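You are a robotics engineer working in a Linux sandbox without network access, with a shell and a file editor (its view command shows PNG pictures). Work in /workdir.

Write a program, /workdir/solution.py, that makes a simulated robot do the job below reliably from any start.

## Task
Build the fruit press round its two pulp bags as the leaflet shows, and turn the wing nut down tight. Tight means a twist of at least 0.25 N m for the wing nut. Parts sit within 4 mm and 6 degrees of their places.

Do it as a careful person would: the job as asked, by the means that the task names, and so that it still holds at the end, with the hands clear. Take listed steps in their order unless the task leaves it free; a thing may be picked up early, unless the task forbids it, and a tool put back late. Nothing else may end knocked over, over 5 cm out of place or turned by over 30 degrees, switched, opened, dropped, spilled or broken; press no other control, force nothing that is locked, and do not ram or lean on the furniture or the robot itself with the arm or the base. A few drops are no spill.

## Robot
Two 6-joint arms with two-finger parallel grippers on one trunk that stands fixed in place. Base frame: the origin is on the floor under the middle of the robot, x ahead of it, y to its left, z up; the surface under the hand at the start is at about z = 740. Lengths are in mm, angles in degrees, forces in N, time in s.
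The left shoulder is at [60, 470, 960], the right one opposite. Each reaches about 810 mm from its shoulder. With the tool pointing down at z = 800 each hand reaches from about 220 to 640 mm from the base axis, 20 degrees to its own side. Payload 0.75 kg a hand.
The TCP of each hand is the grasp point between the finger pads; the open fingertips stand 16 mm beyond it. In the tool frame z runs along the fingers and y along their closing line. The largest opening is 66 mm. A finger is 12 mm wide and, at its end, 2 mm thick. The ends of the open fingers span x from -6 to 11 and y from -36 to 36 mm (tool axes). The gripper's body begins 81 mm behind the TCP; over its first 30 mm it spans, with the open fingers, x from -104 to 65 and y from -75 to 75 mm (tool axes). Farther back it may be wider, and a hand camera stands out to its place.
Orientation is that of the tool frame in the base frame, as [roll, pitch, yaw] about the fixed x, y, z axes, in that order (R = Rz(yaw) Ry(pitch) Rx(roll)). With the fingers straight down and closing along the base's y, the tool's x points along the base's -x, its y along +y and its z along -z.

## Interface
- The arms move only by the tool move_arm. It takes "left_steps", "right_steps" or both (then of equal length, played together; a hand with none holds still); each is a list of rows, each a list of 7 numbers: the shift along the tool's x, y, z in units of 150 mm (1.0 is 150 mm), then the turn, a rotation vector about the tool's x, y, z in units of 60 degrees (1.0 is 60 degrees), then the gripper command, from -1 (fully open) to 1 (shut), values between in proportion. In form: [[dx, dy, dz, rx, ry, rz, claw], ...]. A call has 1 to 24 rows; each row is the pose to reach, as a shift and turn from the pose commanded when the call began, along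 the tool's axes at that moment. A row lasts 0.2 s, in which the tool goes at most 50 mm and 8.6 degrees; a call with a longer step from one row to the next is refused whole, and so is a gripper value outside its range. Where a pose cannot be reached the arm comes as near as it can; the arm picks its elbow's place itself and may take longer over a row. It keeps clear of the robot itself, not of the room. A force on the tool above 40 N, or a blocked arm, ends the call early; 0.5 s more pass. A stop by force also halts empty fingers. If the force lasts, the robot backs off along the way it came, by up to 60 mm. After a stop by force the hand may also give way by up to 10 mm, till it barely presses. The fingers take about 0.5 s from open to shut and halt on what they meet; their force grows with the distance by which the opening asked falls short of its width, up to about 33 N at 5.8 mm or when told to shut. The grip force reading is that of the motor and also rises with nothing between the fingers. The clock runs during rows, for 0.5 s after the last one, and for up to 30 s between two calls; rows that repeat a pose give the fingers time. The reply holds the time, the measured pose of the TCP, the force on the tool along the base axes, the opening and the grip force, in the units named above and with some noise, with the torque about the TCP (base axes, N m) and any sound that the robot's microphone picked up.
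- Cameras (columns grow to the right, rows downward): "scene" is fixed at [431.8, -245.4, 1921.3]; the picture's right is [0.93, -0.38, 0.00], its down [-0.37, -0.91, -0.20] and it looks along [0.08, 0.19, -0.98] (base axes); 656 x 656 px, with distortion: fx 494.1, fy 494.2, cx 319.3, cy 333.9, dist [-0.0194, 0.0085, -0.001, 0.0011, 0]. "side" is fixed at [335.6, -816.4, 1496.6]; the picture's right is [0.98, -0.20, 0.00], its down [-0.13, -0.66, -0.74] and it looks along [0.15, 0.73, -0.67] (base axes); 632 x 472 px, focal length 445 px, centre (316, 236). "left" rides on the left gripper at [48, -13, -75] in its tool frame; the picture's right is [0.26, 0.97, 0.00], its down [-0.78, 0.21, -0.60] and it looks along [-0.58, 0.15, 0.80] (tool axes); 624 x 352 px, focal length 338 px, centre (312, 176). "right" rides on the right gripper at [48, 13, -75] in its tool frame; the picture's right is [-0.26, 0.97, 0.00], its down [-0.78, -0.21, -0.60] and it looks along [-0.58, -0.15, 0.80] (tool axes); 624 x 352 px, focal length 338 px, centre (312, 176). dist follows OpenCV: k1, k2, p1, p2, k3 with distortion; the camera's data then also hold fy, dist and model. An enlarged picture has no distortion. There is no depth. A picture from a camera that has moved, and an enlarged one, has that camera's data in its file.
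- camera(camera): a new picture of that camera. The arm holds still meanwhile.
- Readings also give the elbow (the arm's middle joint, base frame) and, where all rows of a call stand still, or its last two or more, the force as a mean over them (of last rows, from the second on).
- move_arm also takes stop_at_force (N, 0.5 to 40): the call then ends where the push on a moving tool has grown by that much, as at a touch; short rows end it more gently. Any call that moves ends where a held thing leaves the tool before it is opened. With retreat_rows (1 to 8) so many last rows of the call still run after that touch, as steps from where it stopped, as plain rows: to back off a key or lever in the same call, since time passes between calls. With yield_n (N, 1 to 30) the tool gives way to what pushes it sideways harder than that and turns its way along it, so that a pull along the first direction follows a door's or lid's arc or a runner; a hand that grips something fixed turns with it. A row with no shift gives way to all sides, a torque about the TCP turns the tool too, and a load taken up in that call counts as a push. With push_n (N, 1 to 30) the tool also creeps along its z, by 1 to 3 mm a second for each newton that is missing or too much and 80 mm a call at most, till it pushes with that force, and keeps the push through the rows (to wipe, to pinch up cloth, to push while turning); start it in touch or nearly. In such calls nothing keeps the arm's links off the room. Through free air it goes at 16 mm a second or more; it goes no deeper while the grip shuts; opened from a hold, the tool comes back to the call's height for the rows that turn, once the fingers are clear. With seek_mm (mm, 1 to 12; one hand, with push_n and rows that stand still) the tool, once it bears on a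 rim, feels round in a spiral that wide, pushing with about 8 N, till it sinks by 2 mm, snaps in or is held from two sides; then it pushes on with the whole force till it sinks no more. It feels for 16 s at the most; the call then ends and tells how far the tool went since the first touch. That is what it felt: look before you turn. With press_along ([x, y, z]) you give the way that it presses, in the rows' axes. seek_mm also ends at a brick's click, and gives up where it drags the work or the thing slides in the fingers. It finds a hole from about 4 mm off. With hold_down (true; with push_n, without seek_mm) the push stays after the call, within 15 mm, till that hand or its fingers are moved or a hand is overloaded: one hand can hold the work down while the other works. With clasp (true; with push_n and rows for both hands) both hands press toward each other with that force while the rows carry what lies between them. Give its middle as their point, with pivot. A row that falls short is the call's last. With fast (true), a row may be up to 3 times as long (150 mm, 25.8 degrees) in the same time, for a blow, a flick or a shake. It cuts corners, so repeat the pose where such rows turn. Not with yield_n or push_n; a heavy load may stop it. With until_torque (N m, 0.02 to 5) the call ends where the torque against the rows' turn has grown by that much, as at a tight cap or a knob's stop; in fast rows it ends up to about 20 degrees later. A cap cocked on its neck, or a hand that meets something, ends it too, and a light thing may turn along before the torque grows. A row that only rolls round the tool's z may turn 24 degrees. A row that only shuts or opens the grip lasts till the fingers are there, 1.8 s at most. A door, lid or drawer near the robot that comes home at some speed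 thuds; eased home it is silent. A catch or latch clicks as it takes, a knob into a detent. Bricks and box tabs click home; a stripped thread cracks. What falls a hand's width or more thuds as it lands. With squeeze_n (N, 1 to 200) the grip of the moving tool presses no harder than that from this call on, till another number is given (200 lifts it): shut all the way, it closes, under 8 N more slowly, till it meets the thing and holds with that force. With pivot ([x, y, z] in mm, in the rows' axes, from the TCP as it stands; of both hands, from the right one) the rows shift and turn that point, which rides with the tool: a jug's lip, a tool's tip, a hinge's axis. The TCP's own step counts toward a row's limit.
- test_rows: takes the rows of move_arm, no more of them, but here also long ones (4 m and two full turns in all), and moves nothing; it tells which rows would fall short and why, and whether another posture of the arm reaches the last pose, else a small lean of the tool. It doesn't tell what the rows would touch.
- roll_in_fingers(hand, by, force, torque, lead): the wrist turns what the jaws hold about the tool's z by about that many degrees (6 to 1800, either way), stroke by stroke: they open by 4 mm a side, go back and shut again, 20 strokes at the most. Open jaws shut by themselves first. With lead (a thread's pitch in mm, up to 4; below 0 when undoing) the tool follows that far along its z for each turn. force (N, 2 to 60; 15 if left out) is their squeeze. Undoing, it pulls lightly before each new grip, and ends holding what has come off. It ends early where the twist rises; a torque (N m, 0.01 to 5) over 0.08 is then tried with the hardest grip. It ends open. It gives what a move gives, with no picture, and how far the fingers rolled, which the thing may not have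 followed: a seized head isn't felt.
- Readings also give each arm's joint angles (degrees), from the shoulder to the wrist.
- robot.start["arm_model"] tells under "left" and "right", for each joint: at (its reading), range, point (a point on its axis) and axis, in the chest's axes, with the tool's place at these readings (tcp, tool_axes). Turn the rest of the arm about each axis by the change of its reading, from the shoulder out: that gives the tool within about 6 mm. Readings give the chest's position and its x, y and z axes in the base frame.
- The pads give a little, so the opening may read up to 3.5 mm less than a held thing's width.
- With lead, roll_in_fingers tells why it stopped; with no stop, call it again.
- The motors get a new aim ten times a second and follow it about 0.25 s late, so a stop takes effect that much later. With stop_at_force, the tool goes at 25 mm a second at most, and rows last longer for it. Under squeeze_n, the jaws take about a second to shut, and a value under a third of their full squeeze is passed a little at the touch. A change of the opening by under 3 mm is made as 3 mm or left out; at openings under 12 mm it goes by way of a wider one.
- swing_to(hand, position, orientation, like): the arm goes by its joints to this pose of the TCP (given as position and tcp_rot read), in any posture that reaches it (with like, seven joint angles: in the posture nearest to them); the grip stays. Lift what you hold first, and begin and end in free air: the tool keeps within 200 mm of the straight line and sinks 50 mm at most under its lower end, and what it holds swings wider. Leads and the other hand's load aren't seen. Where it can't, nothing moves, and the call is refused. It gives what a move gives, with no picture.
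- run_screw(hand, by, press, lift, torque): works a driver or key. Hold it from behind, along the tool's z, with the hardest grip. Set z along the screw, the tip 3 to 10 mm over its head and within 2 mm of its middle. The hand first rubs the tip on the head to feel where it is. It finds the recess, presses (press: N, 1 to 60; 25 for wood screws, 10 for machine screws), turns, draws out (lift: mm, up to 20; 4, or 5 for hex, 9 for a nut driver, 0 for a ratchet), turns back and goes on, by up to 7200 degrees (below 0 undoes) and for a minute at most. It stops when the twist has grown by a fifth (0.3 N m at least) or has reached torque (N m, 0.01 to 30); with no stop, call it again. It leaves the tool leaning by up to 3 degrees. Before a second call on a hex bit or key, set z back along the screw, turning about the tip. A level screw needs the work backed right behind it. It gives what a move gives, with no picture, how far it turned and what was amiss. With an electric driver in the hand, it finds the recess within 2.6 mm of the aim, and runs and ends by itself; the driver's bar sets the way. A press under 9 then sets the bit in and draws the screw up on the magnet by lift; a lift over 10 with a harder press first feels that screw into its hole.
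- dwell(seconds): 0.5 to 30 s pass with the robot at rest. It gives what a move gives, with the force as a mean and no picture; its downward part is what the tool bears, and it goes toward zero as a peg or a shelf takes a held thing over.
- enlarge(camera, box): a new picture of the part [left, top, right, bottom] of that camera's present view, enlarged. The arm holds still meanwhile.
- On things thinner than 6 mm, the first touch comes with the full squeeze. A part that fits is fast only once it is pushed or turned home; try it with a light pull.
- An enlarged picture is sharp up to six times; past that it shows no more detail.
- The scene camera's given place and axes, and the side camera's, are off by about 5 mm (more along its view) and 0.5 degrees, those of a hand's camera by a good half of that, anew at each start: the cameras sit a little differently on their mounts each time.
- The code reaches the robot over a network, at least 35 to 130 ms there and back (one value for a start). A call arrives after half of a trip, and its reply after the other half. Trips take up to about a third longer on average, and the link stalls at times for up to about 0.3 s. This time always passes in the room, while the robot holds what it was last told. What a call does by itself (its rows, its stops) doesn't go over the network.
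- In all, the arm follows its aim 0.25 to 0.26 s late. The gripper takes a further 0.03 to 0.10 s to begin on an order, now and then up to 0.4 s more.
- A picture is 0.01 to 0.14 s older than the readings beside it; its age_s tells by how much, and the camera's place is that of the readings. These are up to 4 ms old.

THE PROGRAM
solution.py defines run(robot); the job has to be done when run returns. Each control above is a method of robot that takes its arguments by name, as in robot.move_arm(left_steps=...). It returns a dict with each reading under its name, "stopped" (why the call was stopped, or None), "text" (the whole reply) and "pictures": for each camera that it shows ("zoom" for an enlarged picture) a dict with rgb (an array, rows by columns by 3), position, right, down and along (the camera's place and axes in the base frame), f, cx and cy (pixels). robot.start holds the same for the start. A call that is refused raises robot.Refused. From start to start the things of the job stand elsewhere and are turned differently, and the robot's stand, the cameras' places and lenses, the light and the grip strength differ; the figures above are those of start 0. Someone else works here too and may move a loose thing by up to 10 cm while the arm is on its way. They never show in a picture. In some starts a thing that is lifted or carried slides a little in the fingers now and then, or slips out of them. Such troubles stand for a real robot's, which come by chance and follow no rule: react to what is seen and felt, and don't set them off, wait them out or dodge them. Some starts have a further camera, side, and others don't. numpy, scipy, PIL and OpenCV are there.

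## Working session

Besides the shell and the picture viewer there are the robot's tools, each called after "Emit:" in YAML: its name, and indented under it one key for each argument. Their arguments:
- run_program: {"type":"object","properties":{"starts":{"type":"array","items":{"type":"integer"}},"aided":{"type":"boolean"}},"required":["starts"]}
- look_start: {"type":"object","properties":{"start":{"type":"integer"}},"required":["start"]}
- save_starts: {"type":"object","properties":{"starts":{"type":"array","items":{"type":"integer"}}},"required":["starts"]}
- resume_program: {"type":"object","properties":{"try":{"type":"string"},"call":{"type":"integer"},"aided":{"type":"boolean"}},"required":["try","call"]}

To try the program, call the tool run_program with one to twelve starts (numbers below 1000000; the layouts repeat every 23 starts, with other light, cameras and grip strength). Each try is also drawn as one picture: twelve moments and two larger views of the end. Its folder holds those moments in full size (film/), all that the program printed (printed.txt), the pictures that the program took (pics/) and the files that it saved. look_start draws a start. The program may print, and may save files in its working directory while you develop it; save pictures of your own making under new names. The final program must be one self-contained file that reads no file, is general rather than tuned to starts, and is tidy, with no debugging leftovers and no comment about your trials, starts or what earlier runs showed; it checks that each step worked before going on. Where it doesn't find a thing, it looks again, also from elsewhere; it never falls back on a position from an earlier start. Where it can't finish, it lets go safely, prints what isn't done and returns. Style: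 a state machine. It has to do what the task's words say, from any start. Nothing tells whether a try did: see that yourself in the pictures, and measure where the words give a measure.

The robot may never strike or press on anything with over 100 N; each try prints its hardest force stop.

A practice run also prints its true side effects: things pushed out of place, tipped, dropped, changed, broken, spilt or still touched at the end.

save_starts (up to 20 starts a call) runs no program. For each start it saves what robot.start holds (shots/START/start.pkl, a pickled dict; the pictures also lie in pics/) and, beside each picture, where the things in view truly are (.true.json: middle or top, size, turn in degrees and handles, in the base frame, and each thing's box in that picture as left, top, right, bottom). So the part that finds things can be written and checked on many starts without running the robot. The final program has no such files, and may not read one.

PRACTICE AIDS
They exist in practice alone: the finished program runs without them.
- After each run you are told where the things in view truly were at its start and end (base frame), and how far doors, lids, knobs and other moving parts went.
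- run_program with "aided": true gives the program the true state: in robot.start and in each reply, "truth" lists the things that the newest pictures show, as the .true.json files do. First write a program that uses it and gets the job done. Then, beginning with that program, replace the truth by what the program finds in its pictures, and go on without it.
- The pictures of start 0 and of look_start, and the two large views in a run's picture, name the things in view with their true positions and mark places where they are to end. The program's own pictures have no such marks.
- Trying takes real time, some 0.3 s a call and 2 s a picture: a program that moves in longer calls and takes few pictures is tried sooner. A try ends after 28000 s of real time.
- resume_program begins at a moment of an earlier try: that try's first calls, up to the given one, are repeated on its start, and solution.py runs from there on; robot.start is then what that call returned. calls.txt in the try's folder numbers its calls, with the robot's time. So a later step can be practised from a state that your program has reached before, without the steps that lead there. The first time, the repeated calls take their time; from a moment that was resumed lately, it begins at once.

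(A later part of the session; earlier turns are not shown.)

```bash
cd /workdir && cat src/50_planner.py src/52_nudging.py src/55_leaflet.py
```

```text
# ---------------------------------------------------------------- planning moves

STAND_OFF, LET_GO = 5.0, 2.5
# What it costs to pass a part to the other hand or to lay it down, and the least merit of a firm grasp.
PASSING, LAYING, FIRM = 5.0, 11.0, -4.9
LIFT = np.array([0, -1.0, 0, 0, 0, 0])


def comfort(q):
    """Zero for an easy posture, less near a straight elbow or wrist or a joint's end, -inf for none."""
    elbow, wrist = q[..., 2], np.abs(q[..., 4])
    spare = np.minimum(q - LOWEST, HIGHEST - q).min(-1)
    strain = np.maximum(45 - elbow, 0) / 7 + np.maximum(30 - wrist, 0) / 5 + np.maximum(15 - spare, 0) / 5
    return np.where((spare > 5) & (wrist > 12), -strain, -np.inf)


def postures(arm, tools):
    """The joint angles along short tool paths (path, stop) in both wrist postures, and each path's comfort."""
    q = arm.calibration.joints(tools)
    return q, np.where((np.abs(np.diff(q, axis=1)) > 50).any((1, 3)), -np.inf, comfort(q).min(1))


def hand_room(tools, openings, obstacles, most=5.0):
    """How far a gripper is from the obstacles; its fingertips may brush the ground."""
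    points = hand_points(tools, openings)
    ground = GROUND.gap(points, HAND_BALLS[:, 3], most).min(-1)
    return np.minimum(obstacles.gap(points, HAND_BALLS[:, 3], most).min(-1), 4 + 2 * ground)


def appraise(arm, tools, openings, obstacles):
    """A score for each short tool path (path, stop), with the joint angles at its first stop."""
    q, ease = postures(arm, tools)
    ease = ease - 0.002 * np.abs(np.nan_to_num(q[:, 0] - arm.q)).max(-1)
    openings, room = np.broadcast_to(openings, tools.shape[:2]), np.where(np.isfinite(ease).any(1), 5.0, 0.0)
    for stop in range(tools.shape[1]):
        live = room > 0
        room[live] = np.minimum(room[live], hand_room(tools[live, stop], openings[live, stop], obstacles))
    return np.where(room > 0, ease.max(1) + room, -np.inf), q[np.arange(len(q)), 0, ease.argmax(1)]


def ranked(scores, most):
    """The indices of the best finite scores."""
    order = np.argsort(-scores)[:most]
    return order[np.isfinite(scores[order])]


class Way:
    """A way out of a tight spot: two shifts from it, and the joint angles at the spot and after each shift."""

    def __init__(self, shifts, q, score):
        self.shifts, self.q, self.score = shifts, q, score

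    def outward(self, tool):
        return shift(self.shifts) @ tool


def way_out(arm, tool, q, opening, obstacles, liked, load=None, fit=lambda shifts: True):
    """The roomiest Way from a tool pose whose shifts are fit, in one of the liked directions if they are free;
    None if there is none."""
    posture, obstacles = int(q[4] < 0), obstacles + GROUND
    points, radii = hand_points(tool, opening), HAND_BALLS[:, 3]
    if load:
        points = np.vstack([points, apply(tool @ load.pose, load.kind.dots)])
        radii = np.append(radii, np.zeros(len(load.kind.dots)))
    sunk = np.minimum(obstacles.gap(points, radii, 0), 0)
    first_choice = [[35 * way, 70 * way] for way in unit(liked)]
    others = [[50 * way, 115 * way] for way in unit([*liked, *(AROUND[::2] + 3 * Z)])]
    others += [[35 * way, 70 * way] for way in unit([*(AROUND + 0.3 * Z), *(AROUND + 1.3 * Z)])]
    others += [[far * way + 2 * Z, (far + 10) * way + 56 * Z] for far in (28, 65) for way in AROUND]
    for shifts in (np.array(first_choice), np.array(others)):
        first, last = shifts[:, :1], shifts[:, 1:]
        stops = np.hstack([first * [[0.15], [0.4], [0.7], [1]], first + (last - first) * [[0.3], [0.65], [1]]])
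        angles, ease = postures(arm, shift(np.hstack([0 * first, stops])) @ tool)
        live = np.nonzero(np.isfinite(ease[:, posture]))[0]
        for stop in (1, 3):
            live = live[(obstacles.gap(points + stops[live, stop, None], radii, 0) - sunk).min(-1) > -1]
        gaps = (obstacles.gap(points + stops[live][:, :, None], radii, 25) - sunk).min(-1)
        wanted = 1 + 0.3 * np.linalg.norm(stops[live], axis=2)
        scores = 4 * (np.minimum(gaps / wanted, 1).mean(1) - 1) + 0.3 * ease[live, posture] - 0.2 * live / len(shifts)
        for i in ranked(np.where((gaps.min(1) > -1) & (gaps[:, -1] > 12), scores, -np.inf), 10):
            if fit(shifts[live[i]]):
                return Way(shifts[live[i]], angles[live[i], [0, 4, 7], posture], scores[i])
    return None


def passable(arm, corners, obstacles):
    """Whether the arm stays clear between postures; near the ends it may be as close as it is there."""
    q = np.vstack([np.linspace(a, b, int(np.abs(b - a).max() / 3) + 2) for a, b in zip(corners, corners[1:])])
    room = arm.room(q, obstacles)
    gone = np.append(0, np.cumsum(np.abs(np.diff(q, axis=0)) @ [8, 8, 6, 2, 3, 1]))
    needed = [end - 2 + 0.08 * np.maximum(far - 150, 0) for end, far in ((room[0], gone), (room[-1], gone[-1] - gone))]
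    return (room >= np.minimum(26, np.minimum(*needed))).all() and ((q > LOWEST) & (q < HIGHEST)).all()


def clearings(arm, q, obstacles):
    """Postures near q, with more room, that the arm reaches without coming closer to anything."""
    steps = np.random.default_rng(0).normal(size=(90, 6)) * [7, 6, 9, 9, 9, 9] + 9 * LIFT
    room = arm.room(q + steps[:, None] * np.linspace(0, 1, 6)[:, None], obstacles, 60)
    return q + steps[ranked(np.where(room.min(1) > np.minimum(room[:, 0] - 2, 26), room.mean(1), -np.inf), 4)]


def route(arm, goal, obstacles):
    """Postures through which the arm can swing to the readings goal; None if none are found."""
    start, middle, random = arm.q, (arm.q + goal) / 2, np.random.default_rng(0)

    def detours():
        yield []
        yield from ([q + up * LIFT] for up in (8, 16, 28) for q in (start, goal, middle))
        yield from ([start + a * LIFT, goal + b * LIFT] for a, b in ((8, 8), (16, 16), (6, 20), (20, 6), (28, 28)))
        ends = list(itertools.product(clearings(arm, start, obstacles), clearings(arm, goal, obstacles)))
        yield from ends
        for scatter in (0, 1, 1, 1):
            yield from ([a, middle + 25 * LIFT + scatter * random.normal(size=6) * [18, 12, 18, 25, 25, 25], b] for a, b in ends)

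    return next(([*vias, goal] for vias in detours()
                 if all(abs(q[4]) > 12 for q in vias) and passable(arm, [start, *vias, goal], obstacles)), None)


def viewpoint(arm, eyes, target, worth, obstacles, upright=0.0):
    """The readings for the best place of the arm's camera to look at a target. worth rates the eyes;
    upright is the merit of a picture in which tall things show between the fingers."""
    along = unit(target - eyes)
    right = unit(np.cross(along, Z + 0.01 * X))
    cameras = pose(np.stack([right, np.cross(along, right), along], -1), eyes)
    rolls = np.arange(0, 360, 20)
    q = arm.calibration.joints(cameras[:, None] @ turn(Z, rolls) @ inv(arm.calibration.mount))
    scores = comfort(q) - 0.01 * np.abs(np.nan_to_num(q - arm.q)).max(-1) - 2 * (q[..., 2] < 36)
    scores += upright * np.abs(heading(rolls)[:, :1])
    for eye, usable in enumerate(np.isfinite(scores).any((1, 2))):
        scores[eye] += worth(eyes[eye]) if usable else 0
    best = q.reshape(-1, 6)[ranked(scores.ravel(), 400)]
    for some in np.array_split(best, 10):
        for q in some[arm.room(some, obstacles + GROUND) > 24]:
            return q
    return None


# ---------------------------------------------------------------- planning grasps

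class Grasps:
    """The tool's poses in a part's frame that take hold of it: poses[twin, grasp], with widths and merits."""

    def __init__(self, kind):
        def frame(axis, middle):
            across = unit(np.cross(axis, np.roll(axis, 1)))
            return pose(np.column_stack([across, axis, np.cross(across, axis)]), middle)

        rows = [(frame(axis, middle) @ turn(Y, lean) @ turn(Z, flip) @ shift(-PAD - shallow * Z), width, merit - shallow / 2)
                for axis, middle, width, merit in kind.pinches
                for lean in range(0, 360, kind.lean) for flip in (0, 180) for shallow in (0, 3)]
        poses, widths, merits = map(np.array, zip(*rows))
        key = np.einsum("tgij,ij->tg", kind.twins[:, None] @ poses, np.sqrt(np.arange(2, 18)).reshape(4, 4)).min(0)
        keep = np.isin(np.arange(len(key)), np.unique(key.round(4), return_index=True)[1])
        keep &= kind.solids.gap(hand_points(poses, widths + 2 * STAND_OFF), HAND_BALLS[:, 3], 1).min(1) > 0
        keep &= kind.solids.distance(hand_points(poses, widths), 1).min(1) > -1.5
        self.poses, self.widths, self.merits = kind.twins[:, None] @ poses[keep], widths[keep], merits[keep]

    @staticmethod
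    @functools.cache
    def of(kind):
        return Grasps(kind)


class Job:
    """A place for a part: any of some goals. entry: how high above it the part is still free. drops: the
    heights above it at which the part may be let go, with their merits. play: how far off it may be aimed."""

    def __init__(self, kind, goals, entry, drops, play):
        self.kind, self.goals, self.entry, self.drops, self.play = kind, goals.reshape(-1, 4, 4), entry, drops, play

    def at(self, T):
        return Job(self.kind, T @ self.goals, self.entry, self.drops, self.play)

    @property
    def poised(self):
        return self.entry + 4

    def appraise(self, arm, tools, widths, drop, obstacles):
        """Scores and joint angles for the tool poses that hold the part at a goal, letting go at the height drop."""
        heights = [drop, self.poised, (drop + self.poised) / 2][:2 + (self.poised - drop > 40)]
        openings = np.reshape(widths, (-1, 1)) + 2 * LET_GO * (np.arange(len(heights)) == 0)
        return appraise(arm, shift(np.outer(heights, Z)) @ tools[:, None], openings, obstacles)

    def values(self, arm, obstacles):
        """How good each of the kind's grasps is for this job."""
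        grasps = Grasps.of(self.kind)
        tools = (self.goals[:, None, None] @ grasps.poses).reshape(-1, 4, 4)
        widths, values = np.resize(grasps.widths, len(tools)), np.full(len(tools), -np.inf)
        for drop, merit in self.drops:
            left = (values < merit + 3) & (np.resize(grasps.merits, len(tools)) > FIRM)
            values[left] = np.maximum(values[left], self.appraise(arm, tools[left], widths[left], drop, obstacles)[0] + merit)
        return values.reshape(-1, len(grasps.widths)).max(0) + grasps.merits


class Taking:
    """How an arm takes a part: the tool in the part's frame as it comes (approach) and once the jaws have
    squared the part (grasp), the opening before and the width after, and the way in. taker is the arm
    that is to take the part anew before it goes into the press, if any."""

    def __init__(self, arm, part, approach, grasp, opening, width, q, score, taker=None):
        self.arm, self.part, self.approach, self.grasp = arm, part, approach, grasp
        self.opening, self.width, self.q, self.score, self.taker = opening, width, q, score, taker
        self.way = None

    @property
    def tool(self):
        return self.part.pose @ self.approach

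    def find_way(self, obstacles):
        """Plans a way in on which the hand's camera has the part in view."""
        def in_view(shifts):
            return min(self.arm.sight(tool, self.opening, self.part, obstacles) for tool in shift(shifts) @ self.tool) >= 10

        self.way = way_out(self.arm, self.tool, self.q, self.opening, obstacles + self.part.solids, backward(self.tool),
                           fit=in_view)
        return self.way is not None


class Putting:
    """How an arm sets a part down: the goal, the height of letting go, and the ways in and out."""

    def __init__(self, goal, drop, way_in, way_back, score):
        self.goal, self.drop, self.way_in, self.way_back, self.score = goal, drop, way_in, way_back, score


def backward(tool):
    """The directions in which open fingers best come and go; the first keeps the work in the camera's view."""
    return [0.35 * tool[:3, 0] - tool[:3, 2], -tool[:3, 2], Z]


def plan_putting(arm, load, width, job, obstacles):
    """The best Putting for a load as it is held; None if there is none."""
    goals, options = (job.goals[:, None] @ load.kind.twins).reshape(-1, 4, 4), []
    for drop, merit in job.drops:
        scores, q = job.appraise(arm, goals @ inv(load.pose), width, drop, obstacles)
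        options += [(scores[i] + merit, goals[i], drop, q[i]) for i in ranked(scores, 3)]
    for score, goal, drop, q in sorted(options, key=lambda option: -option[0])[:5]:
        low, high = shift([drop * Z, job.poised * Z]) @ goal @ inv(load.pose)
        way_in = way_out(arm, high, q, width, obstacles, [Z], load)
        way_back = way_in and way_out(arm, low, q, width + 2 * LET_GO, obstacles + load.kind.solids.at(goal), backward(low))
        if way_back:
            return Putting(goal, drop, way_in, way_back, score + way_in.score)
    return None


def laying(arm, kind, rest, obstacles):
    """A Job that lays a part on any free spot of the mat, as in the pose rest."""
    spots = np.array(list(itertools.product(range(-170, 70, 45), SIDE[arm.hand] * np.arange(150, 400, 45), [0])))
    goals = (shift(spots)[:, None] @ turn(Z, np.arange(0, 360, 30)) @ rest).reshape(-1, 4, 4)
    points = apply(goals, kind.outline)
    room = np.where(GROUND.distance(points * [1, 1, 0] + (MAT - 1) * Z, 1).max(1) < 0, obstacles.distance(points).min(1), 0)
    return Job(kind, goals[np.argsort(-room)[:max(12, min(120, (room > 25).sum()))]], 8, [(0, 0), (4, -2), (8, -6)], 3.0)


def plan_passing(giver, load, width, taker, values, obstacles):
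    """Where a giver holds its load for the taker (readings), and the taker's Taking; None if there is no way."""
    grasps = Grasps.of(load.kind)
    twin, index = np.nonzero(np.broadcast_to(values > values.max() - 6, grasps.poses.shape[:2]))
    tools, openings = load.pose @ grasps.poses[twin, index], grasps.widths[index] + 2 * STAND_OFF
    hand, room = finger_solids(width + 2 * STAND_OFF) + HAND_SOLID, np.full(len(tools), 8.0)
    for back, away in ((0, 0), (25, 0), (0, 25), (60, 0), (0, 60)):
        live = room > 2
        points = hand_points(shift(away * Z) @ tools[live] @ shift(-back * Z), openings[live])
        room[live] = np.minimum(room[live], hand.gap(points, HAND_BALLS[:, 3], 8).min(1))
    worth = np.where(room > 2, values[index] + 0.6 * room - 2 * tools[:, 2, 2], -np.inf)

    spots = apply(giver.calibration.base, np.array(list(itertools.product((330, 380), (-70, 0, 70), (920, 1000)))))
    turns = (turn(Z, -SIDE[giver.hand] * np.arange(-20, 141, 20))[:, None, None]
             @ turn(Y, np.arange(60, 181, 20))[:, None] @ turn(Z, np.arange(0, 360, 30))).reshape(-1, 4, 4)
    holds = shift(np.resize(spots, (len(turns) + 1, 3))[np.random.default_rng(0).permutation(len(turns))]) @ turns
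    holds = holds @ shift(-load.middle)
    q_giver, ease = postures(giver, holds[:, None] @ shift([0 * Z, -60 * Z]))
    ease = ease - 0.006 * np.abs(np.nan_to_num(q_giver[:, 0] - giver.q)).max(-1)
    good = ranked(ease.max(1), len(holds))
    good = good[(hand_room(holds[good], width, obstacles, 25) > 24)
                & (obstacles.distance(apply(holds[good] @ load.pose, load.kind.outline), 30).min(1) > 25)]
    holds, q_giver, ease = holds[good], q_giver[good, 0, ease[good].argmax(1)], ease[good].max(1)

    for i in ranked(worth, 40)[::4]:
        scores, q_taker = appraise(taker, holds[:, None] @ tools[i] @ shift([0 * Z, -60 * Z]), openings[i], obstacles.grown(15))
        scores = scores + ease - 0.002 * holds[:, 2, 3]
        for k in ranked(scores, 3):
            grasp = grasps.poses[twin[i], index[i]]
            taking = Taking(taker, Part(load.kind, holds[k] @ load.pose), grasp, grasp, openings[i],
                            grasps.widths[index[i]], q_taker[k], values[index[i]])
            if taking.find_way(obstacles + giver.solids(q_giver[k], width)):
                return q_giver[k], taking
    return None


def pinned(part, obstacles):
    """Whether something lies on a part or stands over it."""
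    points = apply(part.pose, part.kind.dots)
    sunk = np.minimum(obstacles.distance(points, 0), 0)
    return (obstacles.distance(points + 9 * Z, 0) - sunk).min() < -2


def pick_options(arm, part, obstacles, yaw, lean, stand_off):
    """For each grasp of a part, the best way to come at it: score, tool pose, twin, opening and joint angles.

    The hand comes turned about the vertical by yaw, and leaning toward its shoulder by lean.
    """
    grasps, skew = Grasps.of(part.kind), np.hypot(yaw, lean)
    tools = part.pose @ grasps.poses
    if skew:
        outward = part.middle - arm.shoulder
        pinches = tools @ shift(PAD)
        pinches[..., :3, :3] = rot(lean * unit(np.cross(outward, Z))) @ rot(yaw * Z) @ pinches[..., :3, :3]
        tools, obstacles = pinches @ shift(-PAD), obstacles + part.solids
    openings = np.minimum(grasps.widths + 2 * stand_off + 0.5 * skew, FULL_OPENING)
    scores, q = appraise(arm, tools.reshape(-1, 1, 4, 4) @ shift([0 * Z, -25 * Z]),
                         np.tile(openings, len(tools))[:, None], obstacles)
    scores = np.where((grasps.merits > FIRM) | (skew == 0), scores.reshape(tools.shape[:2]), -np.inf)
    best = scores.argmax(0), np.arange(len(openings))
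    return (scores[best] - 0.12 * abs(yaw) - 0.2 * abs(lean), tools[best], grasps.poses[best],
            openings, q.reshape(tools.shape[:2] + (6,))[best])


SQUARE = [(0, 0, STAND_OFF)]
ASKEW = [(0, 0, 3)] + [(yaw, lean, 3) for yaw in (0, -13, 13, -26, 26) for lean in (0, 12, 24, -12, -24) if yaw or lean]


def likeness(tools, others):
    """How many of the other tool poses are much like each of the tools."""
    return sum((np.linalg.norm(tools[:, :3, 3] - T[:3, 3], axis=1) < 20) & (np.abs(tools[:, :3, 1] @ T[:3, 1]) > 0.9)
               & (tools[:, :3, 2] @ T[:3, 2] > 0.95) for T in others)


def plan_picking(arms, parts, job, values, surroundings, failures, styles):
    """The best Taking of one of the parts that lets the job be done, if need be by way of the other hand
    or by laying the part down more handily.

    values[arm] rates the grasps for the job; surroundings(part) gives the obstacles without that part;
    failures are tool poses that did not work. Parts beside the press go first, while they can be got at.
    """
    grasps, options = Grasps.of(job.kind), []
    firm, best = np.where(grasps.merits > FIRM, 0, -np.inf), max(value.max() for value in values.values())
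    for part, (arm, other), style in itertools.product(parts, (arms, arms[::-1]), styles):
        if np.linalg.norm(part.middle - arm.shoulder) > 830:
            continue
        obstacles = surroundings(part)
        scores, tools, squared, openings, q = pick_options(arm, part, obstacles, *style)
        beside = np.hypot(*part.middle[:2]) < 200 and part.middle[0] > -60
        scores = scores + 12 * min(part.quality, 0.62) - 10 * pinned(part, obstacles) - 7 * likeness(tools, failures) + 6 * beside
        for taker, total in ((None, scores + values[arm]),
                             (other, scores + grasps.merits + firm + values[other].max() - PASSING),
                             (arm, scores + grasps.merits + best - LAYING)):
            options += [Taking(arm, part, inv(part.pose) @ tools[i], squared[i], openings[i], grasps.widths[i], q[i],
                               total[i], taker) for i in ranked(total, 18)[::3]]
    for taking in sorted(options, key=lambda taking: -taking.score)[:40]:
        arm, taker, obstacles = taking.arm, taking.taker, surroundings(taking.part)
        load = Part(job.kind, inv(taking.grasp))
        then = laying(arm, job.kind, job.kind.rests[0], obstacles) if taker is arm else job
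        if (taking.find_way(obstacles)
                and way_out(arm, taking.tool, taking.q, taking.width, obstacles, [Z], Part(job.kind, inv(taking.approach)))
                and (plan_passing(arm, load, taking.width, taker, values[taker], obstacles) if taker not in (None, arm)
                     else plan_putting(arm, load, taking.width, then, obstacles))):
            return taking
    return None


def plan_taking(*task):
    """A square Taking if there is a good one, else the better of that and a skewed one."""
    square = plan_picking(*task, SQUARE)
    if square and square.score > 3:
        return square
    return max(filter(None, (square, plan_picking(*task, ASKEW))), key=lambda taking: taking.score, default=None)


# ---------------------------------------------------------------- planning to slide a part within reach

FINGERTIP = np.array([5.5, 0, 16])


def handholds(part, count=12):
    """Spots, with their normals, where a fingertip can drag a light part by its top or push a part by its side."""
    spots, normals = apply(part.pose, part.kind.points), part.kind.normals @ part.pose[:3, :3].T
    around = 7 * unit(np.cross(normals[:, None], np.vstack([np.eye(3), -np.eye(3)])))
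    height = GROUND.distance(spots)
    good = (((normals[:, 2] > 0.65) & (part.kind.weight < 0.06))
            | ((np.abs(normals[:, 2]) < 0.3) & (height > 11) & (height < 28)))
    good &= part.solids.distance((spots - 3 * normals)[:, None] + around, 1).max(1) < 0
    spots, normals, chosen = spots[good], normals[good], [0][:good.sum()]
    while len(chosen) < min(count, len(spots)):
        chosen.append(np.linalg.norm(spots[:, None] - spots[chosen], axis=2).min(1).argmax())
    return zip(spots[chosen], normals[chosen])


def slides(part, spot, strokes, steps=8):
    """A part's poses (stroke, step) while a fingertip that sticks to a spot on it makes straight strokes."""
    gyration = 0.72 * ((part.points - part.middle)[:, :2] ** 2).sum(1).max()
    poses = [part.pose + np.zeros((len(strokes), 1, 1))]
    for step in range(steps):
        contact = spot + strokes * step / steps
        lever = (contact - poses[-1][:, :3, 3]) * [1, 1, 0]
        spin = np.cross(lever, strokes / steps)[:, 2] / (gyration + (lever ** 2).sum(1))
        poses.append(shift(contact + strokes / steps) @ turn(Z, np.degrees(spin)) @ shift(-contact) @ poses[-1])
    return np.stack(poses[1:], 1)


class Nudge(Taking):
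    """How the shut fingers slide a part: they come to it like in a Taking, bear on it, and make a stroke."""

    def __init__(self, arm, part, tool, q, score, bearing, stroke, outcome):
        super().__init__(arm, part, inv(part.pose) @ tool, None, 0.0, 0.0, q, score)
        self.bearing, self.stroke, self.outcome = bearing, stroke, outcome


def nudge_options(arm, part, obstacles):
    """The Nudges by which an arm can slide a part without running it or the hand into anything."""
    outward, barrier = azimuth(part.middle - arm.shoulder), obstacles + GROUND
    aims = (turn(Z, outward + np.arange(-100, 101, 20))[:, None, None] @ turn(Y, np.arange(120, 181, 12))[:, None]
            @ turn(Z, np.array([0, 180, 90, -90]))).reshape(-1, 4, 4)
    sunk = np.minimum(barrier.distance(apply(part.pose, part.kind.dots), 0), 0)
    for spot, normal in handholds(part):
        on_top = normal[2] > 0.5
        ways = AROUND if on_top else heading(azimuth(-normal) + np.array([0, 20, -20]))
        ways = ways[~on_top | (ways @ (spot - part.middle) > -20)]
        strokes = np.vstack([length * ways for length in (30, 55, 85, 120)])
        poses = slides(part, spot, strokes)
        free = (barrier.distance(apply(poses, part.kind.dots), 0) - sunk).min((1, 2)) > -1.5
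        free &= (poses[:, -1, 0, 3] > -200) & (np.abs(poses[:, -1, 1, 3]) < 520)
        tools = shift(spot + 7 * normal) @ aims @ shift(-FINGERTIP)
        scores = appraise(arm, tools[:, None], 0.0, obstacles + part.solids)[0] + np.abs(aims[:, 2, 0]) - 2 * aims[:, :3, 2] @ normal
        tools = tools[ranked(scores, 24)[::2]]
        for stroke, outcome in zip(strokes[free], poses[free, -1]):
            scores, q = appraise(arm, shift(np.outer((0, 0.3, 0.65, 1), stroke)) @ tools[:, None], 0.0, obstacles)
            for i in ranked(scores - 0.1 * np.arange(len(tools)), 1):
                yield Nudge(arm, part, tools[i], q[i], scores[i] - np.linalg.norm(stroke) / 40,
                            -24 * Z if on_top else -7 * unit(normal * [1, 1, 0]), stroke, outcome)


def plan_nudging(arms, parts, job, values, surroundings, failures):
    """The Nudge after which one of the parts is best to be taken, or else lies most freely; None if there is none."""
    nudges = [nudge for part in parts for arm in arms if np.linalg.norm(part.middle - arm.shoulder) < 830
              for nudge in nudge_options(arm, part, surroundings(part))]
    distinct = {}
    for nudge in sorted(nudges, key=lambda nudge: nudge.score - 7 * likeness(nudge.tool[None], failures)):
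        distinct[tuple((twist(nudge.outcome @ inv(nudge.part.pose) @ shift(nudge.part.middle)) / 14).round())] = nudge
    for nudge in distinct.values():
        moved, obstacles = Part(job.kind, nudge.outcome), surroundings(nudge.part)
        scores = pick_options(nudge.arm, moved, obstacles, *SQUARE[0])[0] + Grasps.of(job.kind).merits
        room = obstacles.distance(moved.points, 40).mean()
        reach = np.linalg.norm(moved.middle - nudge.arm.shoulder)
        nudge.score += (np.sort(scores)[-40:].clip(-12).mean() + room / 4 - 10 * pinned(moved, obstacles)
                        - max(reach - 600, 0) / 8 - 7 * likeness(nudge.tool[None], failures))
    ranking = sorted(distinct.values(), key=lambda nudge: -nudge.score)[:25]
    possible = [nudge for nudge in ranking if nudge.find_way(surroundings(nudge.part))]
    return next((nudge for nudge in possible[:10]
                 if plan_picking(arms, [Part(job.kind, nudge.outcome)], job, values,
                                 lambda _: surroundings(nudge.part), [], SQUARE)), next(iter(possible), None))


# ---------------------------------------------------------------- the leaflet

def about_spindle(angle, radius, height):
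    return turn(Z, angle) @ shift((radius, 0, height))


LEAFLET = [
    Job(SLEEVE, about_spindle(0, 0, 858), 164, [(3, 0), (25, -1.5), (50, -4)], 0.8),
    *(Job(STAVE, about_spindle(angle, 58.3, 852), 27, [(2, 0), (12, -1), (16, -3)], 0.7)
      for angle in (18, -18, 54, -54, 90, -90, 126, -126, 162, -162)),
    Job(HOOP, about_spindle(0, 0, 907), 15, [(0, 0), (4, -1), (8, -2)], 0.8),
    *(Job(BAG, about_spindle(angle, 31.2, 861), 99, [(28, 0), (36, -1), (48, -3)], 1.0) for angle in (0, 180)),
    *(Job(BOARD, about_spindle(angle, 30.2, 915), 13, [(1, 0), (4, -1), (7, -2.5)], 0.8) for angle in (90, -90)),
    *(Job(BLOCK, about_spindle(angle, 21.5, 938), 3, [(0, 0)], 0.8) for angle in (0, 180)),
    Job(PLATE, about_spindle(0, 0, 956), 32, [(0, 0), (5, -1)], 0.8),
    Job(NUT, about_spindle(np.arange(0, 180, 30), 0, 987.2), 8, [(2, 0)], 0.6),
]
```

```bash
cd /workdir && cat src/60_cell.py src/70_skills.py
```

```text
# ---------------------------------------------------------------- the bench as the robot knows it

# Where the left camera looks at the bench from, and at what (base frame); the right one mirrors it.
LOOKOUTS = np.array([
    [(400, 170, 1090), (540, 20, 800)], [(500, 270, 1050), (540, 50, 790)], [(300, 120, 1030), (470, 40, 780)],
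    [(400, 290, 1050), (370, 100, 755)], [(330, 260, 1050), (400, 420, 755)], [(470, 330, 1050), (610, 450, 755)],
    [(540, 400, 1030), (630, 220, 755)]], float)
UNKNOWN = Solids.box((-300, 400), (-620, 620), (TABLE, 890))
CLEAR_FIT = 0.5


class Cell:
    """The two arms, the scene camera, and the parts that lie loose or are built in, the base first."""

    def __init__(self, robot):
        self.robot, self.arms = robot, [Arm(robot, hand) for hand in HANDS]
        self.loose, self.built, self.stands = [], [Part(BASE, np.eye(4))], RACK_SOLID
        self.scene = self.close_up = None

    @property
    def press(self):
        return self.built[0].pose

    @property
    def cover(self):
        return RACK_SOLID + bodies(self.built)

    def other(self, arm):
        return self.arms[arm is self.arms[0]]

    def obstacles(self, but=None):
        return self.stands + bodies(part for part in self.loose + self.built if part is not but)

    # Moving

    def go(self, arm, q, extra=Solids()):
        """Swings an arm to the readings q, clear of everything; tells whether there was a way."""
        other = self.other(arm)
        extra = extra + other.solids() + (other.held.solids if other.load else Solids())
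        stops = route(arm, q, self.obstacles() + GROUND + extra)
        if stops:
            arm.swing(*stops)
        return stops is not None

    def park(self, arm, extra=Solids()):
        if not arm.parked and not self.go(arm, PARKED, extra):
            raise Trouble(f"the {arm.hand} arm has no way back")

    def travel(self, arm, q, later=(), extra=Solids()):
        """Swings an arm to the readings q; parks the other if it is in the way of this or of later postures."""
        other = self.other(arm)
        if arm.room(np.array([q, *later]), other.solids()).min() < 25 or not self.go(arm, q, extra):
            self.park(other, extra)
            if not self.go(arm, q, extra):
                raise Trouble(f"the {arm.hand} arm finds no way to its work")

    # Looking

    def zoom(self, point, half, cover=Solids()):
        """An enlarged view from the scene camera that reaches half mm to each side of a point."""
        whole = self.robot.start["pictures"]["scene"]
        local = apply(inv(self.scene), point[None])[0] / [1, 1, whole["f"]]
        half, size = half / local[2], np.array(whole["rgb"].shape[1::-1])
        middle = np.clip(local[:2] / local[2] + (whole["cx"], whole["cy"]), half, size - half)
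        picture = self.robot.enlarge(camera="scene", box=[*map(float, middle - half), *map(float, middle + half)])
        view = View.of(picture["pictures"]["zoom"], self.scene, cover)
        view.doubt = spread([0.6, 0.6, 1.5, 0.03, 0.03, 0.1])
        return view

    def find_press(self):
        """Clears the view and sets up the world frame."""
        for arm in self.arms:
            arm.swing(PARKED)
        height, width = self.robot.start["pictures"]["scene"]["rgb"].shape[:2]
        picture = self.robot.enlarge(camera="scene", box=[0, 0, width, height])["pictures"]["zoom"]
        base = find_kit(picture)
        self.scene, self.stands = base @ camera_pose(picture), RACK_SOLID + FURNITURE + TRUNK.at(base)
        for arm in self.arms:
            arm.calibration.base = base

    def overhead(self):
        tiles = [self.zoom(np.array([x, y, MAT]), 205) for y in (-420, -140, 140, 420) for x in (-130, 120)]
        top = View.overhead(tiles, (-300, 290), (-640, 640))
        before, top.doubt = top.T, spread([12, 12, 8, 0.5, 0.5, 0.6])
        if not locate_camera(top, self.built):
            raise Trouble("the scene camera does not show the press clearly")
        self.scene = top.T @ inv(before) @ self.scene
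        return top

    def press_zoom(self, cover):
        """An enlarged view of the press. The first places that view for good; later ones follow the press
        if it has been pushed."""
        view = self.zoom(890 * Z, 140, cover)
        if not self.close_up:
            locate_camera(view, self.built)
            self.close_up = view.T, view.doubt
        view.T, view.doubt = self.close_up[0], np.zeros((6, 6))
        for sigma, coarse in ((1.5, (3, 2)), (18, (16, 10, 6, 3, 2))):
            fit = Fit(BASE.edges, self.press, [view], self.press, spread([sigma, sigma, 0.01, 0.01, 0.01, sigma / 2]),
                      bodies(self.built[1:]), BASE.core).solve(coarse, count=240, keep=2)
            if fit.count < 40 or fit.quality > 0.7:
                break
        if fit.count >= 40 and fit.quality > 0.7 and np.linalg.norm(fit.d) > 0.7:
            push = fit.pose @ inv(self.press)
            for part in self.built:
                part.pose = push @ part.pose
        view.doubt = self.close_up[1]
        return view

    def look_round(self, arm, lookouts):
        """Views of the bench from near some lookouts; each calibrates the arm further."""
        views, missed = [], []
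        near = np.array(list(itertools.product((0, -35, -70), (0, 35, -35), (0, -30))), float)
        for eye, target in lookouts:
            q = viewpoint(arm, eye + near, target, lambda place: -np.linalg.norm(place - eye) / 25, self.obstacles() + UNKNOWN)
            if q is not None and self.go(arm, q, UNKNOWN):
                arm.glide(arm.calibration.tool(q) @ shift(4 * Z))
                views.append(arm.picture())
                missed += [views[-1]] * (not arm.calibrate(views[-1], self.built))
        self.park(arm, UNKNOWN)
        for view in missed:
            arm.calibrate(view, self.built)
        if len(arm.calibration.sightings) < 3:
            raise Trouble(f"the {arm.hand} camera does not show the press clearly")
        return views

    def survey(self, offset, spot=None):
        """Finds the loose parts anew, all over the bench or round a spot; offset shifts the lookouts."""
        for arm in self.arms:
            self.park(arm)
        if self.close_up:
            self.press_zoom(Solids())
        top = self.overhead()
        if not self.close_up:
            self.press_zoom(Solids())
        lookouts = np.array([apply(arm.calibration.base, (LOOKOUTS + [offset, 0 * offset]) * [1, SIDE[arm.hand], 1])
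                             for arm in self.arms])
        wanted = np.ones(lookouts.shape[:2], bool)
        if spot is not None:
            eyes, targets = lookouts[:, :, 0], lookouts[:, :, 1]
            cost = angle_between(targets - eyes, spot - eyes) + np.linalg.norm(spot - eyes, axis=2) / 10
            wanted = cost <= np.sort(cost, None)[3]
        views = [view for arm, some, chosen in zip(self.arms, lookouts, wanted) for view in self.look_round(arm, some[chosen])]
        self.loose = Finder(top, views, self.built).find(self.loose)

    def watch(self, arm, points, cover, keep_off, extra=Solids()):
        """Brings an arm's camera to where it sees most of some points, well clear of keep_off."""
        target, elevations = points.mean(0), np.radians([25, 40, 55, 70])
        ways = (AROUND[:, None] * np.cos(elevations)[:, None] + np.outer(np.sin(elevations), Z)).reshape(-1, 3)

        def worth(eye):
            return (12 * (1 - cover.hide(points, eye).mean()) - np.linalg.norm(eye - target) / 40
                    - 4 * abs(unit(eye - target)[2] - 0.7))

        q = viewpoint(arm, target + np.vstack([200 * ways, 260 * ways, 330 * ways]), target, worth,
                      self.obstacles() + keep_off + extra, 1.5)
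        if q is not None:
            arm.set_jaws(FULL_OPENING)
            if self.go(arm, q, extra):
                arm.glide(arm.calibration.tool(q) @ shift(3 * Z))

    def press_views(self, load=Solids()):
        """Views of the press from all cameras that face it, placed by the fixed things in them."""
        views = [self.press_zoom(Solids.union(arm.solids() for arm in self.arms).grown(2) + load)]
        views[0].cover = Solids.union(arm.solids() for arm in self.arms).grown(2)
        for arm in self.arms:
            camera = arm.tool @ arm.calibration.mount
            if angle_between(camera[:3, 2], 900 * Z - camera[:3, 3]) < 75 and not arm.parked:
                views.append(arm.picture(self.other(arm).solids()))
                arm.calibrate(views[-1], self.built, load)
        return views

    def measure(self, part, views, frame, sigmas, wide, cover, others=()):
        """The part as the views show it. Beforehand it is known to within sigmas along a frame's axes;
        if it does not show there, it is sought at some other poses and within wide."""
        def fit(start, scatter, coarse, count):
            fit = Fit(part.kind.edges, start, views, frame, spread(scatter), cover, part.kind.core).solve(coarse, count=count)
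            return Part(part.kind, fit.pose, fit.quality / part.kind.contrast)

        best = fit(part.pose, sigmas, (4, 3, 2), 240)
        for search in [*((T, sigmas, (4, 3, 2), 240) for T in others), (part.pose, wide, (10, 6, 4, 3, 2), 960)]:
            if best.quality < 0.68:
                seen = fit(*search)
                best = seen if seen.quality > best.quality + (0.09 if best.quality > CLEAR_FIT else 0.03) else best
        return best


# ---------------------------------------------------------------- handling parts

# How far off a part may be at first and at worst: on the bench, in the other hand, in the jaws, in the press.
ON_BENCH = (2.5, 2.5, 2, 2.5, 2.5, 3), (10, 10, 4, 6, 6, 12)
OFFERED = (2, 2, 2, 2.5, 2.5, 2.5), (6, 6, 6, 10, 10, 10)
IN_JAWS = (2.5, 1.5, 2.5, 3, 4, 3), (7, 3, 7, 9, 18, 9)
JUST_SEEN = (1.5, 1.5, 1.5, 1.5, 2, 1.5), (5, 3, 5, 5, 15, 5)
IN_PLACE = (2, 2, 2, 2, 2, 3), (7, 7, 14, 10, 10, 10)


def check_hold(arm):
    """Makes sure that the load is still between the jaws."""
    if arm.opening < 4:
        kind = arm.load.kind
        arm.hold(None)
        raise Trouble(f"the {kind.name} has left the {arm.hand} hand")


def close_in(cell, taking, sigmas, cover):
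    """From the outer end of its way in, an arm comes up to the part, measuring it as it goes."""
    arm, part, views = taking.arm, taking.part, []
    guess, obstacles = Part(part.kind, part.pose), cell.obstacles(part)
    for offset in taking.way.shifts[::-1]:
        arm.glide(shift(offset) @ taking.tool)
        views.append(arm.picture(cover))
        views[-1].doubt = Calibration.SCATTER
        seen = cell.measure(guess, views, shift(guess.middle), *sigmas, obstacles)
        if seen.quality > CLEAR_FIT:
            part.pose = seen.pose
    if seen.quality < CLEAR_FIT:
        raise Trouble(f"the {part.kind.name} is not where it was")
    if (obstacles + cover).gap(hand_points(taking.tool, taking.opening), HAND_BALLS[:, 3], 0).min() < -4:
        raise Trouble(f"the {part.kind.name} lies otherwise than it seemed")
    arm.glide(taking.tool, pace=10)


def take(cell, taking, sigmas, cover):
    """An arm closes in on the part and grips it."""
    arm, part = taking.arm, taking.part
    close_in(cell, taking, sigmas, cover)
    arm.settle(taking.tool, PAD, 1.5, 2)
    grasp = inv(part.pose) @ arm.tool
    arm.set_jaws(0)
    arm.width = taking.width
    if not -8 < arm.opening - arm.width < 9:
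        raise Trouble(f"the {arm.hand} hand did not get hold of the {part.kind.name}")
    arm.hold(Part(part.kind, inv(grasp)))


def look_in_hand(cell, arm, grasp=None):
    """Finds how the load sits in the jaws, which may have squared it to a grasp or let it swivel.
    Gives how far it has moved, in mm and degrees together."""
    check_hold(arm)
    before, other = arm.load.pose, cell.other(arm).solids()
    seats = between(before, before if grasp is None else inv(grasp), np.array([1, 0.5, 0]))
    swivels = shift(PAD) @ turn(Y, np.array([15, -15, 30, -30, 45, -45])) @ shift(-PAD) @ seats[0]
    views = [arm.picture(other), cell.zoom(arm.held.middle, 110, (arm.solids() + other).grown(3))]
    views[0].doubt, views[1].doubt = np.zeros((6, 6)), 4 * views[1].doubt
    seen = cell.measure(Part(arm.load.kind, arm.tool @ seats[0]), views, arm.tool @ shift(PAD), *IN_JAWS, Solids(),
                        arm.tool @ np.vstack([seats[1:], swivels]))
    arm.load.pose = inv(arm.tool) @ seen.pose if seen.quality > CLEAR_FIT else seats[0]
    # A block's two sides differ by less than a picture shows; the opening tells which one the jaws hold.
    if arm.load.kind is BLOCK and (arm.opening > 22.1) != (abs(arm.load.pose[1, 2]) > 0.7):
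        arm.load.pose = arm.load.pose @ turn(Y, 90)
    arm.width = max(arm.width, arm.opening + 1)
    return np.linalg.norm(twist(inv(before) @ arm.load.pose))


def back_off(cell, arm, liked, extra=Solids()):
    """Moves an arm, with its load, out of a tight spot."""
    way = way_out(arm, arm.tool, arm.q, arm.opening, cell.obstacles() + extra, liked, arm.load)
    try:
        arm.glide(*(way.outward(arm.tool) if way else [shift(50 * unit(liked[0])) @ arm.tool]))
    except OutOfReach:
        arm.swing(arm.q + 7 * LIFT)


def pick(cell, taking):
    arm = taking.arm
    arm.set_jaws(taking.opening)
    cell.travel(arm, taking.way.q[-1], taking.way.q)
    take(cell, taking, ON_BENCH, cell.other(arm).solids())
    cell.loose.remove(taking.part)
    back_off(cell, arm, [Z])
    look_in_hand(cell, arm, taking.grasp)


def slide(cell, nudge):
    """Slides a part along the bench with the shut fingers."""
    arm, part = nudge.arm, nudge.part
    change = nudge.outcome @ inv(part.pose)
    arm.set_jaws(0)
    cell.travel(arm, nudge.way.q[-1], nudge.way.q)
    close_in(cell, nudge, ON_BENCH, cell.other(arm).solids())
    arm.glide(*shift([nudge.bearing, nudge.bearing + nudge.stroke]) @ nudge.tool, pace=8, free=False)
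    arm.glide(shift(nudge.stroke - 0.3 * nudge.bearing) @ nudge.tool, free=False)
    part.pose = change @ part.pose
    back_off(cell, arm, backward(arm.tool))


def hand_over(cell, giver, q, taking):
    """The giver holds its load out at the readings q, and the other arm takes it."""
    taker = taking.arm
    if giver.room(q, taker.solids()) < 25:
        cell.park(taker)
    cell.travel(giver, q)
    giver.glide(giver.calibration.tool(q))
    if look_in_hand(cell, giver) > 12:
        raise Trouble(f"the {giver.load.kind.name} has moved in the hand")
    taking.part.pose = giver.held.pose
    taker.set_jaws(taking.opening)
    if not cell.go(taker, taking.way.q[-1]):
        raise Trouble(f"the {taker.hand} arm finds no way to the other hand")
    try:
        take(cell, taking, OFFERED, giver.solids())
    finally:
        giver.load.pose = inv(giver.tool) @ taking.part.pose
    giver.hold(None)
    giver.set_jaws(giver.width + 2 * STAND_OFF)
    back_off(cell, giver, backward(giver.tool)[1:], taker.solids() + taker.held.solids)
    taker.glide(taker.tool)
    look_in_hand(cell, taker, taking.grasp)


def measure_load(cell, arm, sigmas):
    """Finds the load next to the press, so that the arm's readings tell where it is."""
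    check_hold(arm)
    views = cell.press_views(arm.held.solids)
    seen = cell.measure(arm.held, views, arm.tool @ shift(PAD), *sigmas, cell.cover)
    if seen.quality < CLEAR_FIT:
        raise Trouble(f"the {seen.kind.name} does not show clearly in the hand")
    arm.load.pose = inv(arm.tool) @ seen.pose


def let_go(arm, putting):
    arm.hold(None)
    arm.set_jaws(arm.width + 2 * LET_GO)
    arm.glide(*putting.way_back.outward(arm.tool))


def put(cell, arm, job, putting, placed):
    """Sets the load into its place, trying again where it catches, and lets it go; placed is the part there."""
    kind, other, place = job.kind, cell.other(arm), inv(cell.press) @ putting.goal
    foot = -np.ptp(apply(place, kind.corners)[:, 2]) / 2 * place[2, :3]

    def tool_at(height, offset=0.0):
        return shift(height * Z + offset) @ cell.press @ place @ inv(arm.load.pose)

    def load_point(point):
        return apply(arm.load.pose, point[None])[0]

    sweep = [*putting.way_in.q, *putting.way_back.q]
    poised = Part(kind, shift(job.poised * Z) @ putting.goal)
    cell.travel(arm, putting.way_in.q[-1], sweep)
    edges = poised.edges.points
    cell.watch(other, edges[np.argsort(edges[:, 2])[:2 * len(edges) // 3]][::2],
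               cell.cover + arm.solids(arm.joints(tool_at(job.poised), sweep[0])),
               Solids.union(arm.solids(q) for q in sweep) + poised.solids + arm.held.solids)
    arm.glide(tool_at(job.poised + 4, putting.way_in.shifts[1]))
    planned = arm.load.pose
    measure_load(cell, arm, IN_JAWS)
    if np.linalg.norm(twist(inv(planned) @ arm.load.pose)) > 10:
        raise Trouble(f"the {kind.name} has moved in the hand")
    arm.glide(tool_at(job.poised + 4, putting.way_in.shifts[0]), tool_at(job.poised + 4))
    first = max(job.entry - 12, putting.drop)
    for attempt in range(6):
        measure_load(cell, arm, JUST_SEEN)
        dither = 0.4 * attempt * heading(137 * attempt)
        arm.glide(tool_at(job.poised, dither))
        arm.settle(tool_at(job.poised, dither), load_point(foot), job.play)
        heights = np.linspace(first, putting.drop, 1 + int(np.ceil((first - putting.drop) / 45)))
        if all(arm.lower(tool_at(height, dither), load_point(foot)) for height in heights):
            measure_load(cell, arm, JUST_SEEN)
            miss = arm.miss(tool_at(putting.drop), load_point(foot))
            if miss[2] < 4 and np.hypot(*miss[:2]) < 4:
                placed.pose = cell.press @ place
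                return let_go(arm, putting)
        arm.glide(tool_at(job.poised + 4), free=False)
    raise Trouble(f"the {kind.name} does not go into its place")


def lay_down(cell, arm):
    """Sets the load on a free spot of the mat: handily if it can, else as it hangs under the hand."""
    kind = arm.load.kind
    for rest in (kind.rests[0], kind.resting(-arm.load.pose[2, :3]), *kind.rests[1:3]):
        job = laying(arm, kind, rest, cell.obstacles())
        putting = plan_putting(arm, arm.load, arm.width, job, cell.obstacles())
        if putting:
            break
    else:
        raise Trouble(f"the {kind.name} cannot be laid down as it is held")
    tool = putting.goal @ inv(arm.load.pose)
    cell.travel(arm, putting.way_in.q[-1], putting.way_in.q)
    poised = shift(job.poised * Z) @ tool
    arm.glide(*putting.way_in.outward(poised)[::-1], poised)
    arm.lower(shift(putting.drop * Z) @ tool, PAD)
    laid = Part(kind, shift(putting.goal[2, 3] * Z - arm.held.middle[2] * Z) @ arm.held.pose)
    cell.loose.append(laid)
    let_go(arm, putting)
    return laid


def inspect(cell, part):
    """The part as it sits at or near its place in the press, and whether that is near enough.
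    While it does not seem so, each arm in turn takes a closer look."""
    place, ring = inv(cell.press) @ part.pose, part.kind in (SLEEVE, HOOP, NUT)
    others = turn(Z, np.array([30, 60, 90, 120, 150])) if part.kind is NUT else np.zeros((0, 4, 4))
    for arm in (None, *sorted(cell.arms, key=lambda arm: -arm.tool[0, 3])):
        if arm:
            cell.park(cell.other(arm), part.solids)
            cell.watch(arm, part.edges.points[::2], cell.cover, Solids(), part.solids)
        views = cell.press_views(part.solids)
        part.pose = cell.press @ place
        seen = cell.measure(part, views, shift(part.middle), *IN_PLACE, cell.cover, part.pose @ others)
        error = twist(inv(part.pose) @ seen.pose)
        if seen.quality > CLEAR_FIT and np.linalg.norm(error[:3]) < 4 and np.linalg.norm(error[3:5 if ring else 6]) < 6:
            return seen, True
    return seen, False
```

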